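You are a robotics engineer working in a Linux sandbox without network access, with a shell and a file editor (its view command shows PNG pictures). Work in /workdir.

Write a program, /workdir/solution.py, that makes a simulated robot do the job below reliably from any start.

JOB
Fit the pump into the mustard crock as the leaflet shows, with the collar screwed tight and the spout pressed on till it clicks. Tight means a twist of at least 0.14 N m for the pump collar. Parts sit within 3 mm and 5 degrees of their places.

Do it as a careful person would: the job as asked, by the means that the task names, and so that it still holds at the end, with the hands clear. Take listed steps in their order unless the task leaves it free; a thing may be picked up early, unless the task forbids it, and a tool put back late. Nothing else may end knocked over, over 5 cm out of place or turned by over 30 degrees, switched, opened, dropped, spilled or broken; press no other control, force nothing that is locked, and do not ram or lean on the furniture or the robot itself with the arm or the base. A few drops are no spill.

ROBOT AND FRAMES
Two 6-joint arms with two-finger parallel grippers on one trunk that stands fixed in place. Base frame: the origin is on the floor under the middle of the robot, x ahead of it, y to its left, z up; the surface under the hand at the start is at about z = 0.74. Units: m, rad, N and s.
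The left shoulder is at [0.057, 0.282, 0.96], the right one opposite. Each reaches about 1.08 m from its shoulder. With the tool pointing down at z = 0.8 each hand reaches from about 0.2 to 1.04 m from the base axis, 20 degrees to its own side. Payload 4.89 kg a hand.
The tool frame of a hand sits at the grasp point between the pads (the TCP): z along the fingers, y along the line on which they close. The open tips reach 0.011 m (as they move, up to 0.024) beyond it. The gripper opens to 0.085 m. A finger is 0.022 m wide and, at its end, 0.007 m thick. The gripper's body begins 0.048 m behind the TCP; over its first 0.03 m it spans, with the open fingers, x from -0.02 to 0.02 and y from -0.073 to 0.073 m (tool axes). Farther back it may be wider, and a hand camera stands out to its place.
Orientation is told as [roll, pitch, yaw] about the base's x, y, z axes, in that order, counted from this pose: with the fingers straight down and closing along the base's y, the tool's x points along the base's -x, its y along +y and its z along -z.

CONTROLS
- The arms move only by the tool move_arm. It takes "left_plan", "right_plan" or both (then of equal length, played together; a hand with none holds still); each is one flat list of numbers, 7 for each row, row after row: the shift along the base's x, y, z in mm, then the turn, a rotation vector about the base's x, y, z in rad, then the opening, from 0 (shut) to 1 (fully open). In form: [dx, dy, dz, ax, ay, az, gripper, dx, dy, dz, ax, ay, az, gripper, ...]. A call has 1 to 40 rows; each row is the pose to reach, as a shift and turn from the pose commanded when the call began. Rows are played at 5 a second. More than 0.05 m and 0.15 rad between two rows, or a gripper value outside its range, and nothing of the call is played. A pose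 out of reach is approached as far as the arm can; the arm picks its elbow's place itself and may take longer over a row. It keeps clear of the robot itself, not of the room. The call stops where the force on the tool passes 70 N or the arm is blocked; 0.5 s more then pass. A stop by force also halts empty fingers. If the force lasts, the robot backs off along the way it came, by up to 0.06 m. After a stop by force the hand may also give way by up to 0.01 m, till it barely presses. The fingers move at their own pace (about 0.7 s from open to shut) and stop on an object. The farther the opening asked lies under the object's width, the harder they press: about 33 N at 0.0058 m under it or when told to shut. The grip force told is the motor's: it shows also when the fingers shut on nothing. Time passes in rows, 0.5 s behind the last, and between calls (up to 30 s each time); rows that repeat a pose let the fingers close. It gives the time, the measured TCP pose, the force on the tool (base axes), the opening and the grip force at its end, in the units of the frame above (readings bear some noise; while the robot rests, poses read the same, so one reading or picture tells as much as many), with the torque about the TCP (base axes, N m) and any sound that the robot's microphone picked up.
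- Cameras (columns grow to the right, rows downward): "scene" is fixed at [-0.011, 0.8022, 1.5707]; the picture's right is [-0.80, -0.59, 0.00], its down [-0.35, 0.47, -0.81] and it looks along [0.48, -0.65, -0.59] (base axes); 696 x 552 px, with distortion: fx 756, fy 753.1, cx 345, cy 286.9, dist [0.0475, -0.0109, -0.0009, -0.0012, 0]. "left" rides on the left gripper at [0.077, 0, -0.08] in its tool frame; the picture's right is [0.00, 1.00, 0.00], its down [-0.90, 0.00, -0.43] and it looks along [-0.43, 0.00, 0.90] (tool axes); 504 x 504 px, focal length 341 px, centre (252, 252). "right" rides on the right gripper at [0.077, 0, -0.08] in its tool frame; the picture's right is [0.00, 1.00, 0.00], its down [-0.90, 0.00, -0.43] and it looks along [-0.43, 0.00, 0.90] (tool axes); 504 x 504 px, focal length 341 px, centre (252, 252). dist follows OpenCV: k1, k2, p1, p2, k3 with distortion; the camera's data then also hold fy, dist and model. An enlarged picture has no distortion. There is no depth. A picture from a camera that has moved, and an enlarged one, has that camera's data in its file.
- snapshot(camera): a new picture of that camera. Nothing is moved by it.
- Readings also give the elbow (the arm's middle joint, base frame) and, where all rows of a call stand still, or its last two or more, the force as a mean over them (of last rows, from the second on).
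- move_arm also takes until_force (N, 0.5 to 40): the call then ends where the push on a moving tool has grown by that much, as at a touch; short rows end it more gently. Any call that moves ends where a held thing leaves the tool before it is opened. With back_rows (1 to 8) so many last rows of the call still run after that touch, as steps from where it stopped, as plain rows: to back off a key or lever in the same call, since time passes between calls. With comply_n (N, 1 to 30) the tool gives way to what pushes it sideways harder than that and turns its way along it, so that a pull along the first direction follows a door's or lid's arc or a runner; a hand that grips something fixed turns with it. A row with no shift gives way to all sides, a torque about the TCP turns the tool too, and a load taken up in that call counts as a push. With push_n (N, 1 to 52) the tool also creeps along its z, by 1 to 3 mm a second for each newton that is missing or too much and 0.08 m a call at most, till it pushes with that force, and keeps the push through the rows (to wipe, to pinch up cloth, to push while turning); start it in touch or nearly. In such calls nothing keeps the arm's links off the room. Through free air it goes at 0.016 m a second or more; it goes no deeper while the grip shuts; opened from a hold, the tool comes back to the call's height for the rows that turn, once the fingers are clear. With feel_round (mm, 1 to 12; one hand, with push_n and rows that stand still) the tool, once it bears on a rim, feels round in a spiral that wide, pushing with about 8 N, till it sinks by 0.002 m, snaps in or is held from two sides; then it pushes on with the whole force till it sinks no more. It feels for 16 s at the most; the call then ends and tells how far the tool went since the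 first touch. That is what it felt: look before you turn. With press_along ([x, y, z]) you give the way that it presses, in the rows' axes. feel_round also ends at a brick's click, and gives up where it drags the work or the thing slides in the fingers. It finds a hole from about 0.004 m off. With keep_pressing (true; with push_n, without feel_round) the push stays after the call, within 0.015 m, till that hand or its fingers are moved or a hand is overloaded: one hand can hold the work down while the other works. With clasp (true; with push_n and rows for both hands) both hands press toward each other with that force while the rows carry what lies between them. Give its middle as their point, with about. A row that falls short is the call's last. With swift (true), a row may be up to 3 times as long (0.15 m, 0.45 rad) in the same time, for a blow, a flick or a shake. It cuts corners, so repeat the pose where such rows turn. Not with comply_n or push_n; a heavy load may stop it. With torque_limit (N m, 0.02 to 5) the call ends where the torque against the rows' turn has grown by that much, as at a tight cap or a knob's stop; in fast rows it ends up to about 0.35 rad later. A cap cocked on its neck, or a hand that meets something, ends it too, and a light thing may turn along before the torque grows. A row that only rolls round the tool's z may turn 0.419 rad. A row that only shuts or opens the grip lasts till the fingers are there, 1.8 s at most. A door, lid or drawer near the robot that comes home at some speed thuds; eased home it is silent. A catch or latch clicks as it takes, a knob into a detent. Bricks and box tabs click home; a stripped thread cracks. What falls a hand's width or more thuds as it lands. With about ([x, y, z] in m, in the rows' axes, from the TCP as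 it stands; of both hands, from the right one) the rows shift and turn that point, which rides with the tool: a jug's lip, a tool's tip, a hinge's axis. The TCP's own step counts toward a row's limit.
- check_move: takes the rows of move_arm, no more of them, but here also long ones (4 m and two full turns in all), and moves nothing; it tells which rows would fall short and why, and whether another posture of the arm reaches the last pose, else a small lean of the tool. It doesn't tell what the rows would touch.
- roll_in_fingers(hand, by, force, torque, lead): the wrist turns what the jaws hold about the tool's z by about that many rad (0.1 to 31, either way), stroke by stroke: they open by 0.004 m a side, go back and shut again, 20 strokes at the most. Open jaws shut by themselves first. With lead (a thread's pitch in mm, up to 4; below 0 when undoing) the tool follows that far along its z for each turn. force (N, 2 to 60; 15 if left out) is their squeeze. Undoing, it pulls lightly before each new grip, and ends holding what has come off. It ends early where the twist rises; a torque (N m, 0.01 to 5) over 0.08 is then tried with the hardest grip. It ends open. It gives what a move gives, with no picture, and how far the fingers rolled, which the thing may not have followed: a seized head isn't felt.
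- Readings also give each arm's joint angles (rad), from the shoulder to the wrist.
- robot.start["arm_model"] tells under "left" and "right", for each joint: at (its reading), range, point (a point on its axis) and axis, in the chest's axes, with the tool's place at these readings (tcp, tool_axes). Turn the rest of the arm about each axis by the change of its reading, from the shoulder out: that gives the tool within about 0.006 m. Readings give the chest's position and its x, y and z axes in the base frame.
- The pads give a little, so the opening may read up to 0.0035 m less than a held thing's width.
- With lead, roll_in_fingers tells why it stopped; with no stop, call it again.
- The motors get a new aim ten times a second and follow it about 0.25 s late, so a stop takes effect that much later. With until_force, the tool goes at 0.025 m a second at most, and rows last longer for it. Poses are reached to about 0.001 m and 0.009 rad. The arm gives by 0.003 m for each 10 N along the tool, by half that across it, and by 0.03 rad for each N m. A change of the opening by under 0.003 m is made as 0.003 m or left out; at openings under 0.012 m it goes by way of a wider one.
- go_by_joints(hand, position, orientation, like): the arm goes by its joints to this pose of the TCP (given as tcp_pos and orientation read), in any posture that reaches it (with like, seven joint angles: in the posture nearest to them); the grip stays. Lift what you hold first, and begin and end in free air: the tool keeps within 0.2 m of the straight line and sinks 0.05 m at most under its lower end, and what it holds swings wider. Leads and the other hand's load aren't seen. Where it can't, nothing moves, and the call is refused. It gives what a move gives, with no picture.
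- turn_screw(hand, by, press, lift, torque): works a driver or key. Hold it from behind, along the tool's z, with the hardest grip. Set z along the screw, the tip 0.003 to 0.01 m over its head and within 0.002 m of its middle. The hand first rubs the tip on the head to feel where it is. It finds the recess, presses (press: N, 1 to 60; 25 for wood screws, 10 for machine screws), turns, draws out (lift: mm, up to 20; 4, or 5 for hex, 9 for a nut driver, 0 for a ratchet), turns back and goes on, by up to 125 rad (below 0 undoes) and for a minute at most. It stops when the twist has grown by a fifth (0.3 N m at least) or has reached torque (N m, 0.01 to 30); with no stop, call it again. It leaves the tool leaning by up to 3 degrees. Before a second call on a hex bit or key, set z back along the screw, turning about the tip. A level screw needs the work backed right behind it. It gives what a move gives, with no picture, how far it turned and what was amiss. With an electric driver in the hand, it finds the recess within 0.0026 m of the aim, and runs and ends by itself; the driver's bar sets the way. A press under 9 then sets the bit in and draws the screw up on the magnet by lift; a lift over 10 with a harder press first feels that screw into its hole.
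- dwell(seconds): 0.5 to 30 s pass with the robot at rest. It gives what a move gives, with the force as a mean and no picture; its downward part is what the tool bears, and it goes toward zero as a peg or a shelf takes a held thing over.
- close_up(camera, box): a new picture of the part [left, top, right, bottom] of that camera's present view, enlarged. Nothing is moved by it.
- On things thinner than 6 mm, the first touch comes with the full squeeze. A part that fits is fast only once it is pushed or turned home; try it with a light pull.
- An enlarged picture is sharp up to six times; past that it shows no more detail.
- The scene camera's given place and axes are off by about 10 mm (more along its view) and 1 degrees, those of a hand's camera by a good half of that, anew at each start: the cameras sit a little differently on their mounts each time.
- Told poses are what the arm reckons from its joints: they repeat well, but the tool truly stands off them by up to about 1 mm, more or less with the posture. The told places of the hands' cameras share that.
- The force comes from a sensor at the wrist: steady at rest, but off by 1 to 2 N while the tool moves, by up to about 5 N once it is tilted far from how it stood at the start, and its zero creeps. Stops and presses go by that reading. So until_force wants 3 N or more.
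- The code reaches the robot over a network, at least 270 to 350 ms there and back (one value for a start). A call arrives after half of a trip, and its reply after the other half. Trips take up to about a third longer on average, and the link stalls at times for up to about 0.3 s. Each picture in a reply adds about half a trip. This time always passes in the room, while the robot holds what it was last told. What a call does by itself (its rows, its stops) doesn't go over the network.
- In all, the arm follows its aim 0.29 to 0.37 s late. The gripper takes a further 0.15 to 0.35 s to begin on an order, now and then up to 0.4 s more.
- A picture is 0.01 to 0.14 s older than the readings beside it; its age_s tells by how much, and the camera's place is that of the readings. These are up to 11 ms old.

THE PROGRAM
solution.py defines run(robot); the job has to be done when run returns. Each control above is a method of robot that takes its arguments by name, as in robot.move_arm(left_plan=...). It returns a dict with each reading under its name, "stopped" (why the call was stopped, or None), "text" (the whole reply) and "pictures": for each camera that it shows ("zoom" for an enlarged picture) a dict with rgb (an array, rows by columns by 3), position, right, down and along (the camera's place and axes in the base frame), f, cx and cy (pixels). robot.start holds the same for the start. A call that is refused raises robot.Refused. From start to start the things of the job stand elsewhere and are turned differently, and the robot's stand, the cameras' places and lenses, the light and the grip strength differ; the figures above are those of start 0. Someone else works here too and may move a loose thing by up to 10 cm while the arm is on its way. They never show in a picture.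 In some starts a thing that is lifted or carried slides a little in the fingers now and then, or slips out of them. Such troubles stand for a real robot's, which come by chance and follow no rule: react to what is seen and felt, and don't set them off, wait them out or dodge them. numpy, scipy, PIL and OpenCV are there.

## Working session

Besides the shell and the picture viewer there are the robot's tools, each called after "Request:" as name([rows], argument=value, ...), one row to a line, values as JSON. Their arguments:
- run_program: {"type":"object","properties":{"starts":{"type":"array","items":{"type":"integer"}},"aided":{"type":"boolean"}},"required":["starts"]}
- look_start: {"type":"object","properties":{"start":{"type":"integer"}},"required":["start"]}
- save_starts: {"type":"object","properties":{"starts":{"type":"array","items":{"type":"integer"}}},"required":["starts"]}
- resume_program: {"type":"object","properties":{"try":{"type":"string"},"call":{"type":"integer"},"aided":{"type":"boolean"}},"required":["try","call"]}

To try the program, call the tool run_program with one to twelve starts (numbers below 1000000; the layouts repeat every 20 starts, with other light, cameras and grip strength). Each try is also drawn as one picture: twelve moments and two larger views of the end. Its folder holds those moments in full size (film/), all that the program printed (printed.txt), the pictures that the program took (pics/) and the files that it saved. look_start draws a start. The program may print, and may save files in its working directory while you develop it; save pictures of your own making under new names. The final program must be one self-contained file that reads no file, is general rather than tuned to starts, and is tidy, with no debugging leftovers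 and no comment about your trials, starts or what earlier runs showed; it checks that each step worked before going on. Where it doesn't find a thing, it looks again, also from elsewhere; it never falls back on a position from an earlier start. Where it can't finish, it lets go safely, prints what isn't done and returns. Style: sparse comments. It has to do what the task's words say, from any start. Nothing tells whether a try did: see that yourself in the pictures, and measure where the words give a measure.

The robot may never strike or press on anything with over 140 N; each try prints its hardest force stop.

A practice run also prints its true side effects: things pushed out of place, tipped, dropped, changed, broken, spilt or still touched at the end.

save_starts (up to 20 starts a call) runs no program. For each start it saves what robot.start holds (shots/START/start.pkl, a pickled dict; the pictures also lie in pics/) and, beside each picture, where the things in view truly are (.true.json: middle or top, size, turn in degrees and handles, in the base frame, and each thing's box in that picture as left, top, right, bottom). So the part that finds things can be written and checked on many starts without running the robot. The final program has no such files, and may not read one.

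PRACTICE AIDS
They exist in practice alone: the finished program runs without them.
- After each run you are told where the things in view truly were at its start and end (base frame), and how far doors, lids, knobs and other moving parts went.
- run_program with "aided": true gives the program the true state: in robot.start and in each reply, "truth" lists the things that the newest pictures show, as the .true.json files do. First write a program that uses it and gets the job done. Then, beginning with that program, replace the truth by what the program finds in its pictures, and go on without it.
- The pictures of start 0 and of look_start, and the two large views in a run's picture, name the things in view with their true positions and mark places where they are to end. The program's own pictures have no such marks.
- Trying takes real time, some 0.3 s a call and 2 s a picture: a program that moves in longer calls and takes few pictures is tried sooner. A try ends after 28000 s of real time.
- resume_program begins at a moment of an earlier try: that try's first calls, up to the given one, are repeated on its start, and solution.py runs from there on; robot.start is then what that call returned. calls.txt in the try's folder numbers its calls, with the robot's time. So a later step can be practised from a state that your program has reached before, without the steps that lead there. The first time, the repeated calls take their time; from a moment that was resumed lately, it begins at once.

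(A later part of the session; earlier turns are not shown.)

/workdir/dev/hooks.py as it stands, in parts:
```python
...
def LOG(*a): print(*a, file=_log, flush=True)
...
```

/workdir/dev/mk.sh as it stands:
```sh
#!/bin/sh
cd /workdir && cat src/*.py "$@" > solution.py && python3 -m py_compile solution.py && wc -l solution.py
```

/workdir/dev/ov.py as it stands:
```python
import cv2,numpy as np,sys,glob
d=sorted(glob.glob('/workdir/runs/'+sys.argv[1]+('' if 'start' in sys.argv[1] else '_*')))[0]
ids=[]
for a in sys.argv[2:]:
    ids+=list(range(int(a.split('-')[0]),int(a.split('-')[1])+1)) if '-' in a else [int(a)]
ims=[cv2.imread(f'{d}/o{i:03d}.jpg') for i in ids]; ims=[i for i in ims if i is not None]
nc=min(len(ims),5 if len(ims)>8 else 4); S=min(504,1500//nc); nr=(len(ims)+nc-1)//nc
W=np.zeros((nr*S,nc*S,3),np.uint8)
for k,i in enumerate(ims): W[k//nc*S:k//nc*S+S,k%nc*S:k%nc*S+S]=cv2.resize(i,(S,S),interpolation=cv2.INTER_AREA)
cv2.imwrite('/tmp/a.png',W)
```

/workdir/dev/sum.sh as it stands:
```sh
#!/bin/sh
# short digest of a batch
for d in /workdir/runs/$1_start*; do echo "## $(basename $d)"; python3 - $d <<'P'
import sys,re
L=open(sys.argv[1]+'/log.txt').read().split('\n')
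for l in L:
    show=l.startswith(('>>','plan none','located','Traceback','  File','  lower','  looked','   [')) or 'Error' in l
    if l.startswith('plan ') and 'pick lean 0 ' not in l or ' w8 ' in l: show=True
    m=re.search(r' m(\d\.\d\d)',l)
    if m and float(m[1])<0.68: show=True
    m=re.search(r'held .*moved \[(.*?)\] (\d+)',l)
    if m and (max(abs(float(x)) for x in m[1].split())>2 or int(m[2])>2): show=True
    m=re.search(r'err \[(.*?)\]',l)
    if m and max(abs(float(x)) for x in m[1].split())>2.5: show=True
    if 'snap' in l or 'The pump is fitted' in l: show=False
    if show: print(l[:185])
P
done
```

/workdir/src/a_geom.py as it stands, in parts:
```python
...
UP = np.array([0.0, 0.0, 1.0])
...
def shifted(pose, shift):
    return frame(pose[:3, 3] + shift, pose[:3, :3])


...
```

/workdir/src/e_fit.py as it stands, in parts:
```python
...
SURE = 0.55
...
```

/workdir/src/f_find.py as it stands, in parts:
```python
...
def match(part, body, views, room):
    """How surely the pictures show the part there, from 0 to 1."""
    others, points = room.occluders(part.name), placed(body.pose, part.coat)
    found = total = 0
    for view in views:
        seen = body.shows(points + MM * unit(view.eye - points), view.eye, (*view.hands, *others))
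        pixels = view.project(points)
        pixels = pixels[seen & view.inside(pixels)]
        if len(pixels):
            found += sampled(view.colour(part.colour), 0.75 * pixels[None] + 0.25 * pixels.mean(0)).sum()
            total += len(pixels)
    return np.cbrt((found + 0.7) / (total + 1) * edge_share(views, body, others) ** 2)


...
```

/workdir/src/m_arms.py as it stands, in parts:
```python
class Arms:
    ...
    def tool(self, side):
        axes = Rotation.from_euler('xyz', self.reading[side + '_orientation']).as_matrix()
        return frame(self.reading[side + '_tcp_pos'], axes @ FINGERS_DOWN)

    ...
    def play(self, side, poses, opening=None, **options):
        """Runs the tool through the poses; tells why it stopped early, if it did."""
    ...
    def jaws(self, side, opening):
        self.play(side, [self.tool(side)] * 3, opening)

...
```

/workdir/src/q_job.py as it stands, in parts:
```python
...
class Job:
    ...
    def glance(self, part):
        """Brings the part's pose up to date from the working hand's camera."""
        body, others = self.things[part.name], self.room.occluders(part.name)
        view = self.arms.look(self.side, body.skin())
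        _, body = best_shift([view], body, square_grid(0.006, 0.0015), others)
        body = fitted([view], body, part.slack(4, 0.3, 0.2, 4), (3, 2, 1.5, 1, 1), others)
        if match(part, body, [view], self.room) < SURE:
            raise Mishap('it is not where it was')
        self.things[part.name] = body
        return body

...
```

```bash
cd /workdir; dev/mk.sh >/dev/null; cp solution.py dev/good1.py; dev/mk.sh dev/hooks.py; dev/sum.sh 020
```

```text
1635 solution.py
## 020_start0
   [161] stop left None thud [590.2 -14.4 908. ] [-0.1, -0.6, 0.0] 0.02
  glance o35 spout m0.03 e0.08 err [-100.3  -16.8    0.1] tilt 0.1/0 yaw -7.4
>> spout: it is not where it was
  measure o36 seat spout 2 m0.04 moved [-3.1 -0.2 -3.6] 10 off [-3.1 -0.3 -3.6] err [-38.9 184.5 154.7] tilt 9.4/0 yaw 163.1 | guide [-0.1  0.8  0.7]  e0.91
  looked again None err [ 0.2 -0.3  0.6] tilt 0.0/0 ['ball', 'barrel', 'collar', 'plunger']
located spout None err [-0.1  0.1  0.1] tilt 0.0/0 yaw -0.1 [ 606.2 -199.9  767.1]
   [499] stop right stopped in row 5 (right hand): the held thing left None [ 584.5 -206.9  837.4] [-0.4, -0.9, -0.2] -0.02
>> spout: it slipped out of the fingers
  measure o40 seat spout 2 m0.04 moved [-0.3  0.1 -3.5] 5 off [-0.4  0.3 -3.5] err [-29.6 189.9 153.3] tilt 5.2/0 yaw 162.4 | guide [-0.1  0.9  0.7]  e0.91
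  looked again None err [ 0.2 -0.2  0.6] tilt 0.0/0 ['ball', 'barrel', 'collar', 'plunger']
located spout None err [0.1 0.1 0.1] tilt 0.0/0 yaw -0.1 [ 598.4 -204.9  767.1]
## 020_start1
  glance o8 ball m0.64 e0.51 err [-1.  -0.1  1. ] tilt 0.0/0
   [160] stop left None thud [590.1 -14.5 912.4] [0.0, 0.3, 0.1] 0.01
plan plunger left w12 open 32 pick lean 4 x [-1.  -0.  -0.1] z [ 0.1  0.  -1. ] place lean 90 0.6s
  glance o15 plunger m0.69 e0.67 err [2.9 0.3 0.7] tilt 93.5/94
  measure o17 held plunger 2 m0.89 moved [0.7 1.8 3.7] 1 off [ 1.2  2.5 48.3] err [-0.1  1.3  1.2] tilt 1.1/1 | guide [ 0.2 -0.4  2.4]  e0.74
## 020_start11
   [165] stop left None thud [590.1 -64.  909.3] [-0.2, 0.5, 0.6] -0.02
plan spout left w8 open 28 pick lean 12 x [ 0.2 -1.   0.2] z [-0.  -0.2 -1. ] place lean 90 0.7s
## 020_start13
## 020_start16
  measure o2 held barrel 2 m0.78 moved [-0.1 -0.3 -5.8] 0 off [ 0.8  0.2 39.1] err [-0.6 -0.3  0.9] tilt 0.3/0 | guide [-0.1 -0.8  0.8]  e0.80
plan plunger left w12 open 32 pick lean 3 x [-1.   0.  -0.1] z [ 0.1 -0.  -1. ] place lean 90 0.9s
plan spout right w36 open 56 pick lean 23 x [-0.5 -0.9 -0.1] z [ 0.4 -0.1 -0.9] place lean 25 0.2s
  measure o37 held spout 2 m0.89 moved [1.2 2.  1.7] 7 off [ 1.5  2.5 46.4] err [ 0.2 -0.3  1.1] tilt 4.9/5 yaw 0.1 | guide [0.4 0.5 0.5]  e0.92
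## 020_start5
plan plunger right w12 open 32 pick lean 3 x [-1.   0.  -0.1] z [ 0.1 -0.  -1. ] place lean 90 0.6s
  glance o16 plunger m0.44 e0.85 err [-1.3  0.5  2.3] tilt 93.6/94
>> plunger: it is not where it was
  measure o17 seat plunger 2 m0.32 moved [ 1.1  0.3 18.8] 3 off [ 1.5 -0.  18.8] err [181.1  22.8 143.3] tilt 2.9/94 | guide [-1.1  0.1  1. ]  e0.68
  looked again None err [-1.1  0.7  1.3] tilt 0.2/0 ['ball', 'barrel']
located plunger None err [-0.1 -0.4  1.4] tilt 93.2/94 [459.9 -87.4 750.4]
plan plunger right w12 open 32 pick lean 3 x [-1.   0.  -0.1] z [ 0.1 -0.  -1. ] place lean 90 0.6s
  glance o20 plunger m0.44 e0.77 err [1.1 0.5 1.1] tilt 92.9/94
>> plunger: it is not where it was
  measure o21 seat plunger 2 m0.31 moved [ 0.1  5.5 -1.4] 5 off [ 0.9  4.9 -1.4] err [181.7  24.5 123. ] tilt 4.6/94 | guide [-1.   0.1  1. ]  e0.71
  looked again None err [-0.8  0.6  1.3] tilt 0.2/0 ['ball', 'barrel']
located plunger None err [-0.  -0.4  1.4] tilt 93.4/94 [460.  -87.4 750.4]
plan plunger right w12 open 32 pick lean 3 x [-1.   0.  -0.1] z [ 0.1 -0.  -1. ] place lean 90 0.6s
  glance o24 plunger m0.46 e0.84 err [-1.   0.6  1.9] tilt 93.9/94
>> plunger: it is not where it was
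  measure o25 seat plunger 2 m0.31 moved [ 1.8  1.  11.6] 1 off [ 2.7  0.4 11.6] err [184.1  23.4 136.2] tilt 0.6/94 | guide [-1.2  0.3  1. ]  e0.71
  looked again None err [-1.2  0.8  1.3] tilt 0.2/0 ['ball', 'barrel']
located plunger None err [-0.  -0.3  1.3] tilt 93.6/94 [460.  -87.3 750.3]
plan plunger right w12 open 32 pick lean 4 x [-1.   0.  -0.1] z [ 0.1 -0.  -1. ] place lean 90 0.5s
  glance o28 plunger m0.47 e0.86 err [-0.9  0.3  1.7] tilt 94.0/94
>> plunger: it is not where it was
  measure o29 seat plunger 2 m0.33 moved [ 4.1  3.  -2. ] 4 off [ 4.9  2.3 -2. ] err [183.9  23.9 122.5] tilt 4.4/94 | guide [-0.9  0.3  1. ]  e0.73
  looked again None err [-0.9  0.7  1.3] tilt 0.2/0 ['ball', 'barrel']
located plunger None err [ 0.1 -0.4  1.2] tilt 93.2/94 [460.1 -87.4 750.2]
plan plunger right w12 open 32 pick lean 3 x [-1.   0.  -0.1] z [ 0.1 -0.  -1. ] place lean 90 0.6s
  glance o32 plunger m0.45 e0.79 err [1.5 0.4 0.6] tilt 92.8/94
>> plunger: it is not where it was
  measure o33 seat plunger 2 m0.31 moved [-0.2  3.4 -1.4] 3 off [ 0.5  2.7 -1.4] err [181.5  23.6 123.2] tilt 3.1/94 | guide [-1.   0.2  1. ]  e0.69
  looked again None err [-0.9  0.6  1.3] tilt 0.2/0 ['ball', 'barrel']
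located plunger None err [ 0.1 -0.1  1.2] tilt 93.7/94 [460.1 -87.1 750.2]
plan plunger right w12 open 32 pick lean 4 x [-1.   0.  -0.1] z [ 0.1 -0.  -1. ] place lean 90 0.6s
  glance o36 plunger m0.54 e0.87 err [-0.7  0.3  1.7] tilt 94.1/94
>> plunger: it is not where it was
  measure o37 seat plunger 2 m0.31 moved [ 2.5  3.4 -2. ] 4 off [ 3.4  2.6 -2. ] err [183.   23.9 122.5] tilt 3.9/94 | guide [-1.   0.4  1. ]  e0.72
  looked again None err [-1.   0.9  1.3] tilt 0.2/0 ['ball', 'barrel']
located plunger None err [ 0.1 -0.5  1.4] tilt 93.5/94 [460.1 -87.5 750.4]
plan plunger right w12 open 32 pick lean 3 x [-1.   0.  -0.1] z [ 0.1 -0.  -1. ] place lean 90 0.6s
  glance o40 plunger m0.57 e0.87 err [-0.6  0.1  1.6] tilt 93.6/94
```

```bash
cd /workdir; python3 dev/ov.py 020_start5 16 20 40 41 42 43 44 45; cp /tmp/a.png /tmp/b.png;  python3 dev/ov.py 020_start1 8 9 15 16; python3 -c "
import cv2,numpy as np
a,b=cv2.imread('/tmp/b.png'),cv2.imread('/tmp/a.png'); cv2.imwrite('/tmp/a.png',np.vstack([a,b]))"
```

```text
(no output)
```

View /tmp/a.png

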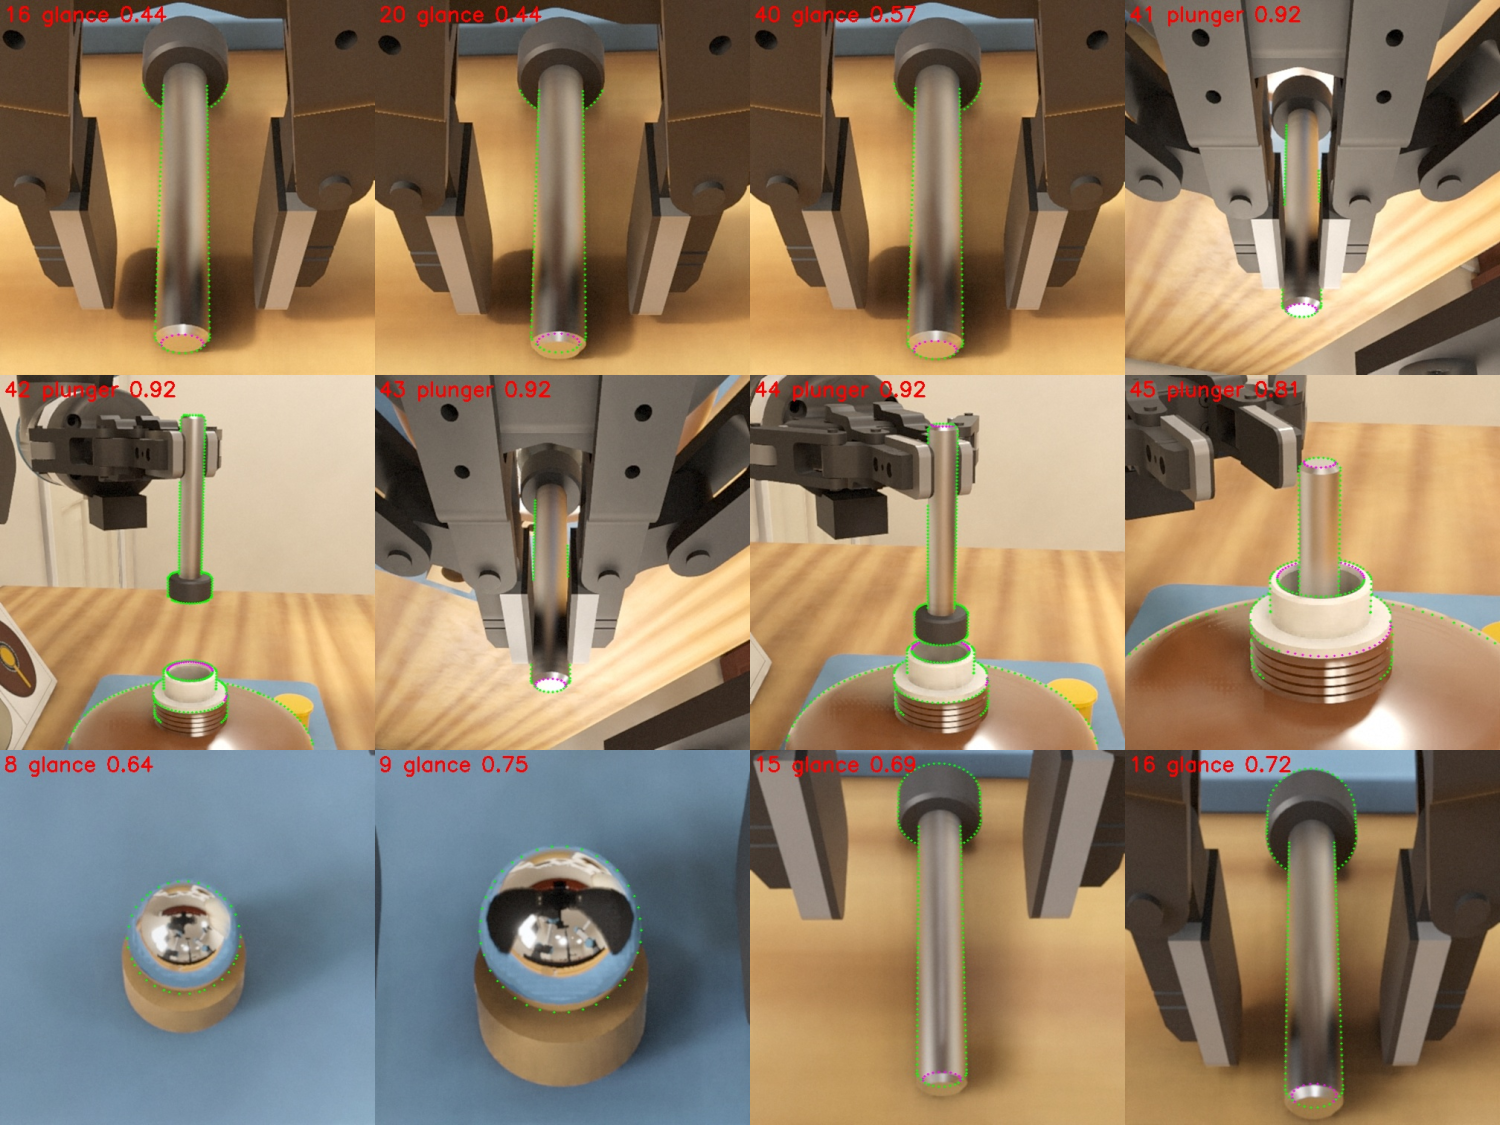

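```bash
cd /workdir; python3 - <<'E'
p='src/f_find.py'; s=open(p).read()
s=s.replace("""    found = total = 0
    for view in views:
        seen""","""    found, total = 4, 6
    for view in views:
        seen""").replace("(found + 0.7) / (total + 1)","found / total")
open(p,'w').write(s)
p='src/q_job.py'; s=open(p).read()
s=s.replace("if match(part, body, [view], self.room) < SURE:","if match(part, body, [view], self.room) < 0.85 * SURE:")
open(p,'w').write(s)
E
cat > dev/drop.py <<'E'

# drops each part once, early in its carry
_rng = None; _dropped = set(); DROP = ('barrel', 'ball', 'plunger', 'collar', 'spout')
_carry = Job.carry
def _carry2(self, poses, **o):
    global _rng
    if _rng is None: _rng = np.random.default_rng(int(self.arms.robot.start['pictures']['left']['rgb'].sum()))
    n = self.held.name; self._n = getattr(self, '_n', {}); self._n[n] = self._n.get(n, 0) + 1
    if n in DROP and n not in _dropped and (self._n[n] == 2 or _rng.random() < 0.4):
        _dropped.add(n); k = _rng.integers(1, min(len(poses), 6) + 1)
        self.arms.play(self.side, poses[:k - 1]) if k > 1 else None
        self.arms.play(self.side, poses[k - 1:k + 1], self.grip.width + 0.004); self.arms.play(self.side, [shifted(self.arms.tool(self.side), UP * 0.01)] * 3)
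        LOG('>> DROPPED', n, 'from', self.arms.tool(self.side)[:3, 3] * 1000)
        self.arms.jaws(self.side, 0); poses = [self.arms.tool(self.side)]
    return _carry(self, poses, **o)
Job.carry = _carry2
E
dev/mk.sh dev/hooks.py dev/drop.py
```

```text
1651 solution.py
```

Request:
run_program(starts=[6,7,8,12,14,15], aided=true)

```text
start 6: the program ran to its end; ended at 826 s after 544 calls; force stops 0; side effects: none; picture: runs/021_start6/film.png
truly, at the start (base frame, m): pump barrel middle [0.588, 0.365, 0.793], turned -71.0 degrees; valve ball middle [0.532, 0.225, 0.767], turned -90.0 degrees; pump plunger middle [0.518, 0.307, 0.798], turned 73.0 degrees; pump collar middle [0.623, -0.097, 0.769], turned -159.0 degrees; pump spout middle [0.532, -0.117, 0.767], turned 160.0 degrees; mustard crock middle [0.592, 0.085, 0.809], turned -90.0 degrees; blue prep board middle [0.592, 0.085, 0.771], turned -90.0 degrees; mustard pump leaflet middle [0.849, 0.131, 0.873], turned -94.0 degrees
truly, at the end (base frame, m): pump barrel middle [0.592, 0.085, 0.828], turned -68.0 degrees; valve ball middle [0.33, 0.133, 0.748], turned 7.0 degrees; pump plunger middle [0.518, 0.307, 0.798], turned 73.0 degrees; pump collar middle [0.623, -0.097, 0.769], turned -159.0 degrees; pump spout middle [0.532, -0.117, 0.767], turned 160.0 degrees
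barrel: it slipped out of the fingers
ball: it slipped out of the fingers
ball: it is not where it was
ball: it is not where it was
ball: it is not where it was
ball: it is not where it was
ball: it is not where it was
ball: it is not where it was
ball: it is not where it was
ball: it is not where it was
ball: it is not where it was
Stopped: the ball went wrong too often. Not done: fit the ball, fit the plunger, fit the collar, screw the collar tight, fit the spout, press the spout on

start 7: the program ran to its end; ended at 1004 s after 543 calls; force stops 0; side effects: none; picture: runs/021_start7/film.png
truly, at the start (base frame, m): pump barrel middle [0.682, 0.208, 0.805], turned -180.0 degrees; valve ball middle [0.532, 0.125, 0.767], turned -90.0 degrees; pump plunger middle [0.407, 0.046, 0.749], turned 70.0 degrees; pump collar middle [0.628, -0.174, 0.769], turned 175.0 degrees; pump spout middle [0.495, -0.222, 0.767], turned -119.0 degrees; mustard crock middle [0.592, -0.015, 0.809], turned -90.0 degrees; blue prep board middle [0.592, -0.015, 0.771], turned -90.0 degrees
truly, at the end (base frame, m): pump plunger middle [0.591, -0.015, 0.873], turned -132.0 degrees; pump collar middle [0.592, -0.015, 0.872], turned -171.0 degrees; pump spout middle [0.568, -0.015, 0.92], turned -90.0 degrees
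barrel: it slipped out of the fingers
ball: it slipped out of the fingers
plunger: it slipped out of the fingers
collar: it slipped out of the fingers
spout: it slipped out of the fingers
The pump is fitted.

start 8: the program ran to its end; ended at 842 s after 516 calls; force stops 0; side effects: none; picture: runs/021_start8/film.png
truly, at the start (base frame, m): pump barrel middle [0.739, 0.124, 0.805], turned 95.0 degrees; valve ball middle [0.582, 0.075, 0.767], turned -90.0 degrees; pump plunger middle [0.629, 0.067, 0.798], turned 86.0 degrees; pump collar middle [0.748, -0.203, 0.769], turned -85.0 degrees; pump spout middle [0.597, -0.195, 0.767], turned 53.0 degrees; mustard crock middle [0.642, -0.065, 0.809], turned -90.0 degrees; blue prep board middle [0.642, -0.065, 0.771], turned -90.0 degrees
truly, at the end (base frame, m): pump barrel middle [0.641, -0.066, 0.828], turned 91.0 degrees; valve ball middle [0.601, 0.022, 0.76], turned 23.0 degrees; pump plunger middle [0.629, 0.067, 0.798], turned 86.0 degrees; pump collar middle [0.748, -0.203, 0.769], turned -85.0 degrees; pump spout middle [0.597, -0.195, 0.767], turned 53.0 degrees
barrel: it slipped out of the fingers
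ball: it slipped out of the fingers
ball: it is not where it was
ball: it is not where it was
ball: it is not where it was
ball: it is not where it was
ball: it is not where it was
ball: it is not where it was
ball: it is not where it was
ball: it is not where it was
ball: it is not where it was
Stopped: the ball went wrong too often. Not done: fit the ball, fit the plunger, fit the collar, screw the collar tight, fit the spout, press the spout on

start 12: the program ran to its end; ended at 957 s after 618 calls; force stops 0; side effects: none; picture: runs/021_start12/film.png
truly, at the start (base frame, m): pump barrel middle [0.609, 0.268, 0.793], turned 118.0 degrees; valve ball middle [0.532, 0.125, 0.767], turned -90.0 degrees; pump plunger middle [0.486, 0.154, 0.798], turned -95.0 degrees; pump collar middle [0.633, -0.218, 0.769], turned 104.0 degrees; pump spout middle [0.476, -0.168, 0.767], turned -94.0 degrees; mustard crock middle [0.592, -0.015, 0.809], turned -90.0 degrees; blue prep board middle [0.592, -0.015, 0.771], turned -90.0 degrees
truly, at the end (base frame, m): pump barrel middle [0.592, -0.015, 0.828], turned 100.0 degrees; valve ball middle [0.318, 0.308, 0.748], turned -29.0 degrees; pump plunger middle [0.486, 0.154, 0.798], turned -95.0 degrees; pump collar middle [0.633, -0.218, 0.769], turned 104.0 degrees; pump spout middle [0.476, -0.168, 0.767], turned -94.0 degrees
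barrel: it slipped out of the fingers
barrel: it slipped out of the fingers
ball: it slipped out of the fingers
ball: it is not where it was
ball: it is not where it was
ball: it is not where it was
ball: it is not where it was
ball: it is not where it was
ball: it is not where it was
ball: it is not where it was
ball: it is not where it was
ball: it is not where it was
Stopped: the ball went wrong too often. Not done: fit the ball, fit the plunger, fit the collar, screw the collar tight, fit the spout, press the spout on

start 14: the program ran to its end; ended at 871 s after 492 calls; force stops 0; side effects: none; picture: runs/021_start14/film.png
truly, at the start (base frame, m): pump barrel middle [0.684, 0.22, 0.793], turned -38.0 degrees; valve ball middle [0.582, 0.075, 0.767], turned -90.0 degrees; pump plunger middle [0.526, -0.157, 0.798], turned 31.0 degrees; pump collar middle [0.689, -0.313, 0.769], turned 180.0 degrees; pump spout middle [0.589, -0.301, 0.767], turned 102.0 degrees; mustard crock middle [0.642, -0.065, 0.809], turned -90.0 degrees; blue prep board middle [0.642, -0.065, 0.771], turned -90.0 degrees
truly, at the end (base frame, m): pump plunger middle [0.642, -0.065, 0.873], turned 33.0 degrees; pump collar middle [0.642, -0.065, 0.872], turned -170.0 degrees; pump spout middle [0.619, -0.065, 0.92], turned -89.0 degrees
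barrel: it slipped out of the fingers
ball: it slipped out of the fingers
plunger: it slipped out of the fingers
collar: it slipped out of the fingers
spout: it slipped out of the fingers
The pump is fitted.

start 15: the program ran to its end; ended at 801 s after 506 calls; force stops 0; side effects: none; picture: runs/021_start15/film.png
truly, at the start (base frame, m): pump barrel middle [0.75, 0.176, 0.805], turned 93.0 degrees; valve ball middle [0.582, 0.175, 0.767], turned -90.0 degrees; pump plunger middle [0.587, 0.26, 0.798], turned -172.0 degrees; pump collar middle [0.71, -0.14, 0.769], turned -54.0 degrees; pump spout middle [0.605, -0.247, 0.767], turned 12.0 degrees; mustard crock middle [0.642, 0.035, 0.809], turned -90.0 degrees; blue prep board middle [0.642, 0.035, 0.771], turned -90.0 degrees; mustard pump leaflet middle [0.903, 0.052, 0.873], turned -88.0 degrees
truly, at the end (base frame, m): pump barrel middle [0.641, 0.035, 0.828], turned 90.0 degrees; pump plunger middle [0.561, 0.171, 0.761], turned 145.0 degrees; pump collar middle [0.71, -0.14, 0.769], turned -54.0 degrees; pump spout middle [0.605, -0.247, 0.767], turned 12.0 degrees
barrel: it slipped out of the fingers
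ball: it slipped out of the fingers
plunger: it slipped out of the fingers
plunger: there is no way to take it
plunger: there is no way to take it
plunger: there is no way to take it
plunger: there is no way to take it
plunger: there is no way to take it
plunger: there is no way to take it
plunger: there is no way to take it
plunger: there is no way to take it
plunger: there is no way to take it
Stopped: the plunger went wrong too often. Not done: fit the plunger, fit the collar, screw the collar tight, fit the spout, press the spout on
```

```bash
cd /workdir; dev/sum.sh 021 | grep -v "looked again\|seat .* m0.[0-3]\|thud\|held thing\|slipped\|not where" | awk '/^##/{n=0} {n++; if(n<=16) print}' | cut -c1-150; grep -h "glance.*ball" runs/021_start6/log.txt | head -3;  grep -h "glance.*ball" runs/021_start8/log.txt | head -4
```

```text
## 021_start12
located barrel None err [ 0.5 -0.2  1.3] tilt 0.0/0 [610.5 271.  794.4]
>> DROPPED barrel from [610. 271. 883.]
located barrel None err [0.4 0.1 1.3] tilt 0.0/0 [610.5 271.3 794.4]
>> DROPPED ball from [531.9 124.8 847.1]
located ball None err [ 213.6 -182.4   19.8] tilt 0.0/29 [531.7 125.6 767.8]
  glance o19 ball m0.79 e0.72 err [ 210.2 -182.7   19.8] tilt 0.0/29
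  glance o20 ball m0.38 e0.25 err [ 205.  -183.1   19.9] tilt 0.0/29
located ball None err [ 214.3 -182.6   19.8] tilt 0.0/29 [532.3 125.4 767.8]
  glance o22 ball m0.79 e0.72 err [ 210.2 -183.1   19.8] tilt 0.0/29
  glance o23 ball m0.38 e0.25 err [ 205.1 -183.    19.9] tilt 0.0/29
located ball None err [ 213.7 -182.3   19.8] tilt 0.0/29 [531.8 125.7 767.8]
  glance o25 ball m0.79 e0.72 err [ 210.4 -182.7   19.8] tilt 0.0/29
  glance o26 ball m0.39 e0.26 err [ 205.  -183.1   19.9] tilt 0.0/29
located ball None err [ 213.9 -182.6   19.8] tilt 0.0/29 [531.9 125.4 767.8]
  glance o28 ball m0.79 e0.72 err [ 210.  -182.6   19.8] tilt 0.0/29
## 021_start14
>> DROPPED barrel from [684.3 220.4 900.7]
located barrel None err [0.1 0.2 0.3] tilt 0.0/0 [684.2 220.4 793.4]
>> DROPPED ball from [581.1  74.5 807.6]
located ball None err [-0.  -0.2 -0.2] tilt 0.0/3 [582.1  74.8 766.8]
>> DROPPED plunger from [ 525.6 -157.6  883.6]
located plunger None err [-0.8 -1.  -0.2] tilt 0.0/0 [ 525.2 -158.1  797.8]
>> DROPPED collar from [ 688.5 -313.2  816.2]
located collar None err [-0.7 -0.3  0.3] tilt 0.0/0 [ 688.3 -313.3  769.3]
>> DROPPED spout from [ 582.1 -254.3  881.7]
located spout None err [ 0.4 -1.2  0.4] tilt 85.7/86 yaw 69.5 [ 621.1 -265.7  764.8]
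plan spout right w8 open 28 pick lean 13 x [ 0.6  0.8 -0.2] z [-0.2 -0.1 -1. ] place lean 80 0.6s
  measure o56 held spout 2 m0.74 moved [-0.8 -0.7 -0.6] 3 off [-0.8 -2.2 44.1] err [ 0.1 -0.2  1.1] tilt 3.0/3 yaw -0.1 | guide [0.8 0.2 0.1]  e0.89
## 021_start15
>> DROPPED barrel from [ 749.5  175.5 1005.8]
located barrel None err [-0.4  0.   0.1] tilt 0.0/0 [750.6 176.2 805.2]
>> DROPPED ball from [581.4 175.1 846.1]
located ball None err [-0.5 -1.5 -0.4] tilt 0.0/6 [581.5 173.6 766.6]
  glance o15 ball m0.67 e0.56 err [-0.9  0.3 -0.4] tilt 0.0/6
>> DROPPED plunger from [602.1 196.1 939.4]
located plunger None err [ 0.4 -0.1 -0.8] tilt 94.9/94 [561.3 170.9 760.2]
plan none plunger 0.0s
>> plunger: there is no way to take it
located plunger None err [ 0.8  0.4 -1.8] tilt 95.3/94 [561.8 171.4 759.2]
plan none plunger 0.0s
>> plunger: there is no way to take it
located plunger None err [ 0.7  0.2 -1.6] tilt 95.3/94 [561.7 171.2 759.4]
plan none plunger 0.0s
>> plunger: there is no way to take it
## 021_start6
>> DROPPED barrel from [ 591.6  119.7 1028.3]
located barrel None err [-0.2 -0.2  0.8] tilt 0.0/0 [591.8 186.  805.9]
>> DROPPED ball from [546.1 190.2 964.7]
located ball None err [201.8  92.7  19.3] tilt 0.0/93 [531.8 225.7 767.3]
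  glance o15 ball m0.78 e0.71 err [198.   92.1  19.3] tilt 0.0/93
  glance o16 ball m0.31 e0.19 err [193.3  92.1  19.5] tilt 0.0/93
located ball None err [201.8  92.3  19.3] tilt 0.0/93 [531.9 225.3 767.3]
  glance o18 ball m0.79 e0.72 err [198.   92.3  19.3] tilt 0.0/93
  glance o19 ball m0.34 e0.22 err [193.1  92.3  19.5] tilt 0.0/93
located ball None err [201.7  92.2  19.3] tilt 0.0/93 [531.8 225.2 767.3]
  glance o21 ball m0.79 e0.73 err [198.3  92.1  19.3] tilt 0.0/93
  glance o22 ball m0.38 e0.26 err [193.4  92.2  19.5] tilt 0.0/93
located ball None err [201.6  92.4  19.3] tilt 0.0/93 [531.7 225.4 767.3]
  glance o24 ball m0.76 e0.68 err [198.2  92.2  19.3] tilt 0.0/93
  glance o25 ball m0.29 e0.17 err [193.3  92.3  19.5] tilt 0.0/93
## 021_start7
>> DROPPED barrel from [681.1 209.5 914.5]
located barrel None err [-0.3  1.6  0.6] tilt 0.0/0 [681.7 209.8 805.7]
  measure o8 held barrel 2 m0.63 moved [ 95.6  -1.3 110.6] 85 off [ 95.3  -0.6 117.7] err [41.6  0.9 61.9] tilt 84.6/0 | guide [-0.2  1.1  0.6]  e0.65
  measure o10 held barrel 2 m0.78 moved [ -61.  -106.7   82.8] 85 off [ -60.6 -106.3  127.2] err [-0.8 -1.8 -0.6] tilt 84.6/84 | guide [-0.6  1.3  0.6
  measure o12 held barrel 2 m0.83 moved [-0.8  0.6  3.7] 0 off [-1.9  0.5 49.7] err [-0.4  1.5  0.4] tilt 0.5/0 | guide [-0.1  1.6  0.6]  e0.84
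>> DROPPED ball from [532.3 126.4 828. ]
located ball None err [-0.9  1.5  0.1] tilt 0.0/10 [531.2 126.5 767.1]
plan plunger left w12 open 32 pick lean 4 x [-1.  -0.  -0.1] z [ 0.1  0.  -1. ] place lean 90 0.6s
>> DROPPED plunger from [378.5  46.5 973.4]
located plunger None err [0.3 1.1 0.5] tilt 94.7/94 [309.3  46.1 749.5]
plan plunger left w12 open 32 pick lean 5 x [-1.  -0.  -0.1] z [ 0.1  0.  -1. ] place lean 90 0.6s
>> DROPPED collar from [ 627.9 -173.4  797.6]
located collar None err [0.5 1.3 0.6] tilt 0.0/0 [ 615.5 -192.7  769.6]
>> DROPPED spout from [ 514.6 -232.1  827.6]
located spout None err [0.9 1.  0.1] tilt 0.0/0 yaw -0.5 [ 500.3 -223.5  767.1]
## 021_start8
>> DROPPED barrel from [706.3  60.9 968.9]
located barrel None err [-0.  -0.1  0.2] tilt 0.0/0 [736.  111.1 805.3]
>> DROPPED ball from [596.6  39.6 964.6]
located ball None err [-19.2  53.4   6.7] tilt 0.0/84 [581.9  75.4 766.7]
  glance o15 ball m0.75 e0.67 err [-23.   52.8   6.8] tilt 0.0/84
  glance o16 ball m0.27 e0.17 err [-27.5  52.6   6.9] tilt 0.0/84
located ball None err [-19.2  53.1   6.7] tilt 0.0/84 [581.8  75.1 766.7]
  glance o18 ball m0.75 e0.67 err [-23.   52.7   6.8] tilt 0.0/84
  glance o19 ball m0.27 e0.17 err [-27.4  52.9   6.9] tilt 0.0/84
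located ball None err [-19.3  53.2   6.7] tilt 0.0/84 [581.7  75.2 766.7]
  glance o21 ball m0.77 e0.69 err [-23.   52.7   6.8] tilt 0.0/84
  glance o22 ball m0.27 e0.17 err [-27.7  52.9   6.9] tilt 0.0/84
located ball None err [-19.2  53.2   6.7] tilt 0.0/84 [581.9  75.2 766.7]
  glance o24 ball m0.76 e0.67 err [-23.   52.8   6.8] tilt 0.0/84
  glance o25 ball m0.28 e0.17 err [-27.7  53.    6.9] tilt 0.0/84
  glance o12 ball m0.68 e0.57 err [-1.   0.5  0.3] tilt 0.0/0
  glance o13 ball m0.83 e0.78 err [-0.9  0.5  0.2] tilt 0.0/0
  glance o15 ball m0.78 e0.71 err [198.   92.1  19.3] tilt 0.0/93
  glance o12 ball m0.74 e0.66 err [-0.5 -0.1 -0.3] tilt 0.0/0
  glance o13 ball m0.83 e0.78 err [-0.6 -0.4 -0.3] tilt 0.0/0
  glance o15 ball m0.75 e0.67 err [-23.   52.8   6.8] tilt 0.0/84
  glance o16 ball m0.27 e0.17 err [-27.5  52.6   6.9] tilt 0.0/84
```

```bash
cd /workdir; python3 dev/ov.py 021_start7 8 9 10 11; cp /tmp/a.png /tmp/b.png;  python3 dev/ov.py 021_start8 12 13 15 16; python3 -c "
import cv2,numpy as np
a,b=cv2.imread('/tmp/b.png'),cv2.imread('/tmp/a.png'); cv2.imwrite('/tmp/a.png',np.vstack([a,b]))"; ls runs/021_start8/pics | head -5; ls runs/021_start8/pics | wc -l
```

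```text
000_left.json
000_left.png
000_right.json
000_right.png
000_scene.json
238
```

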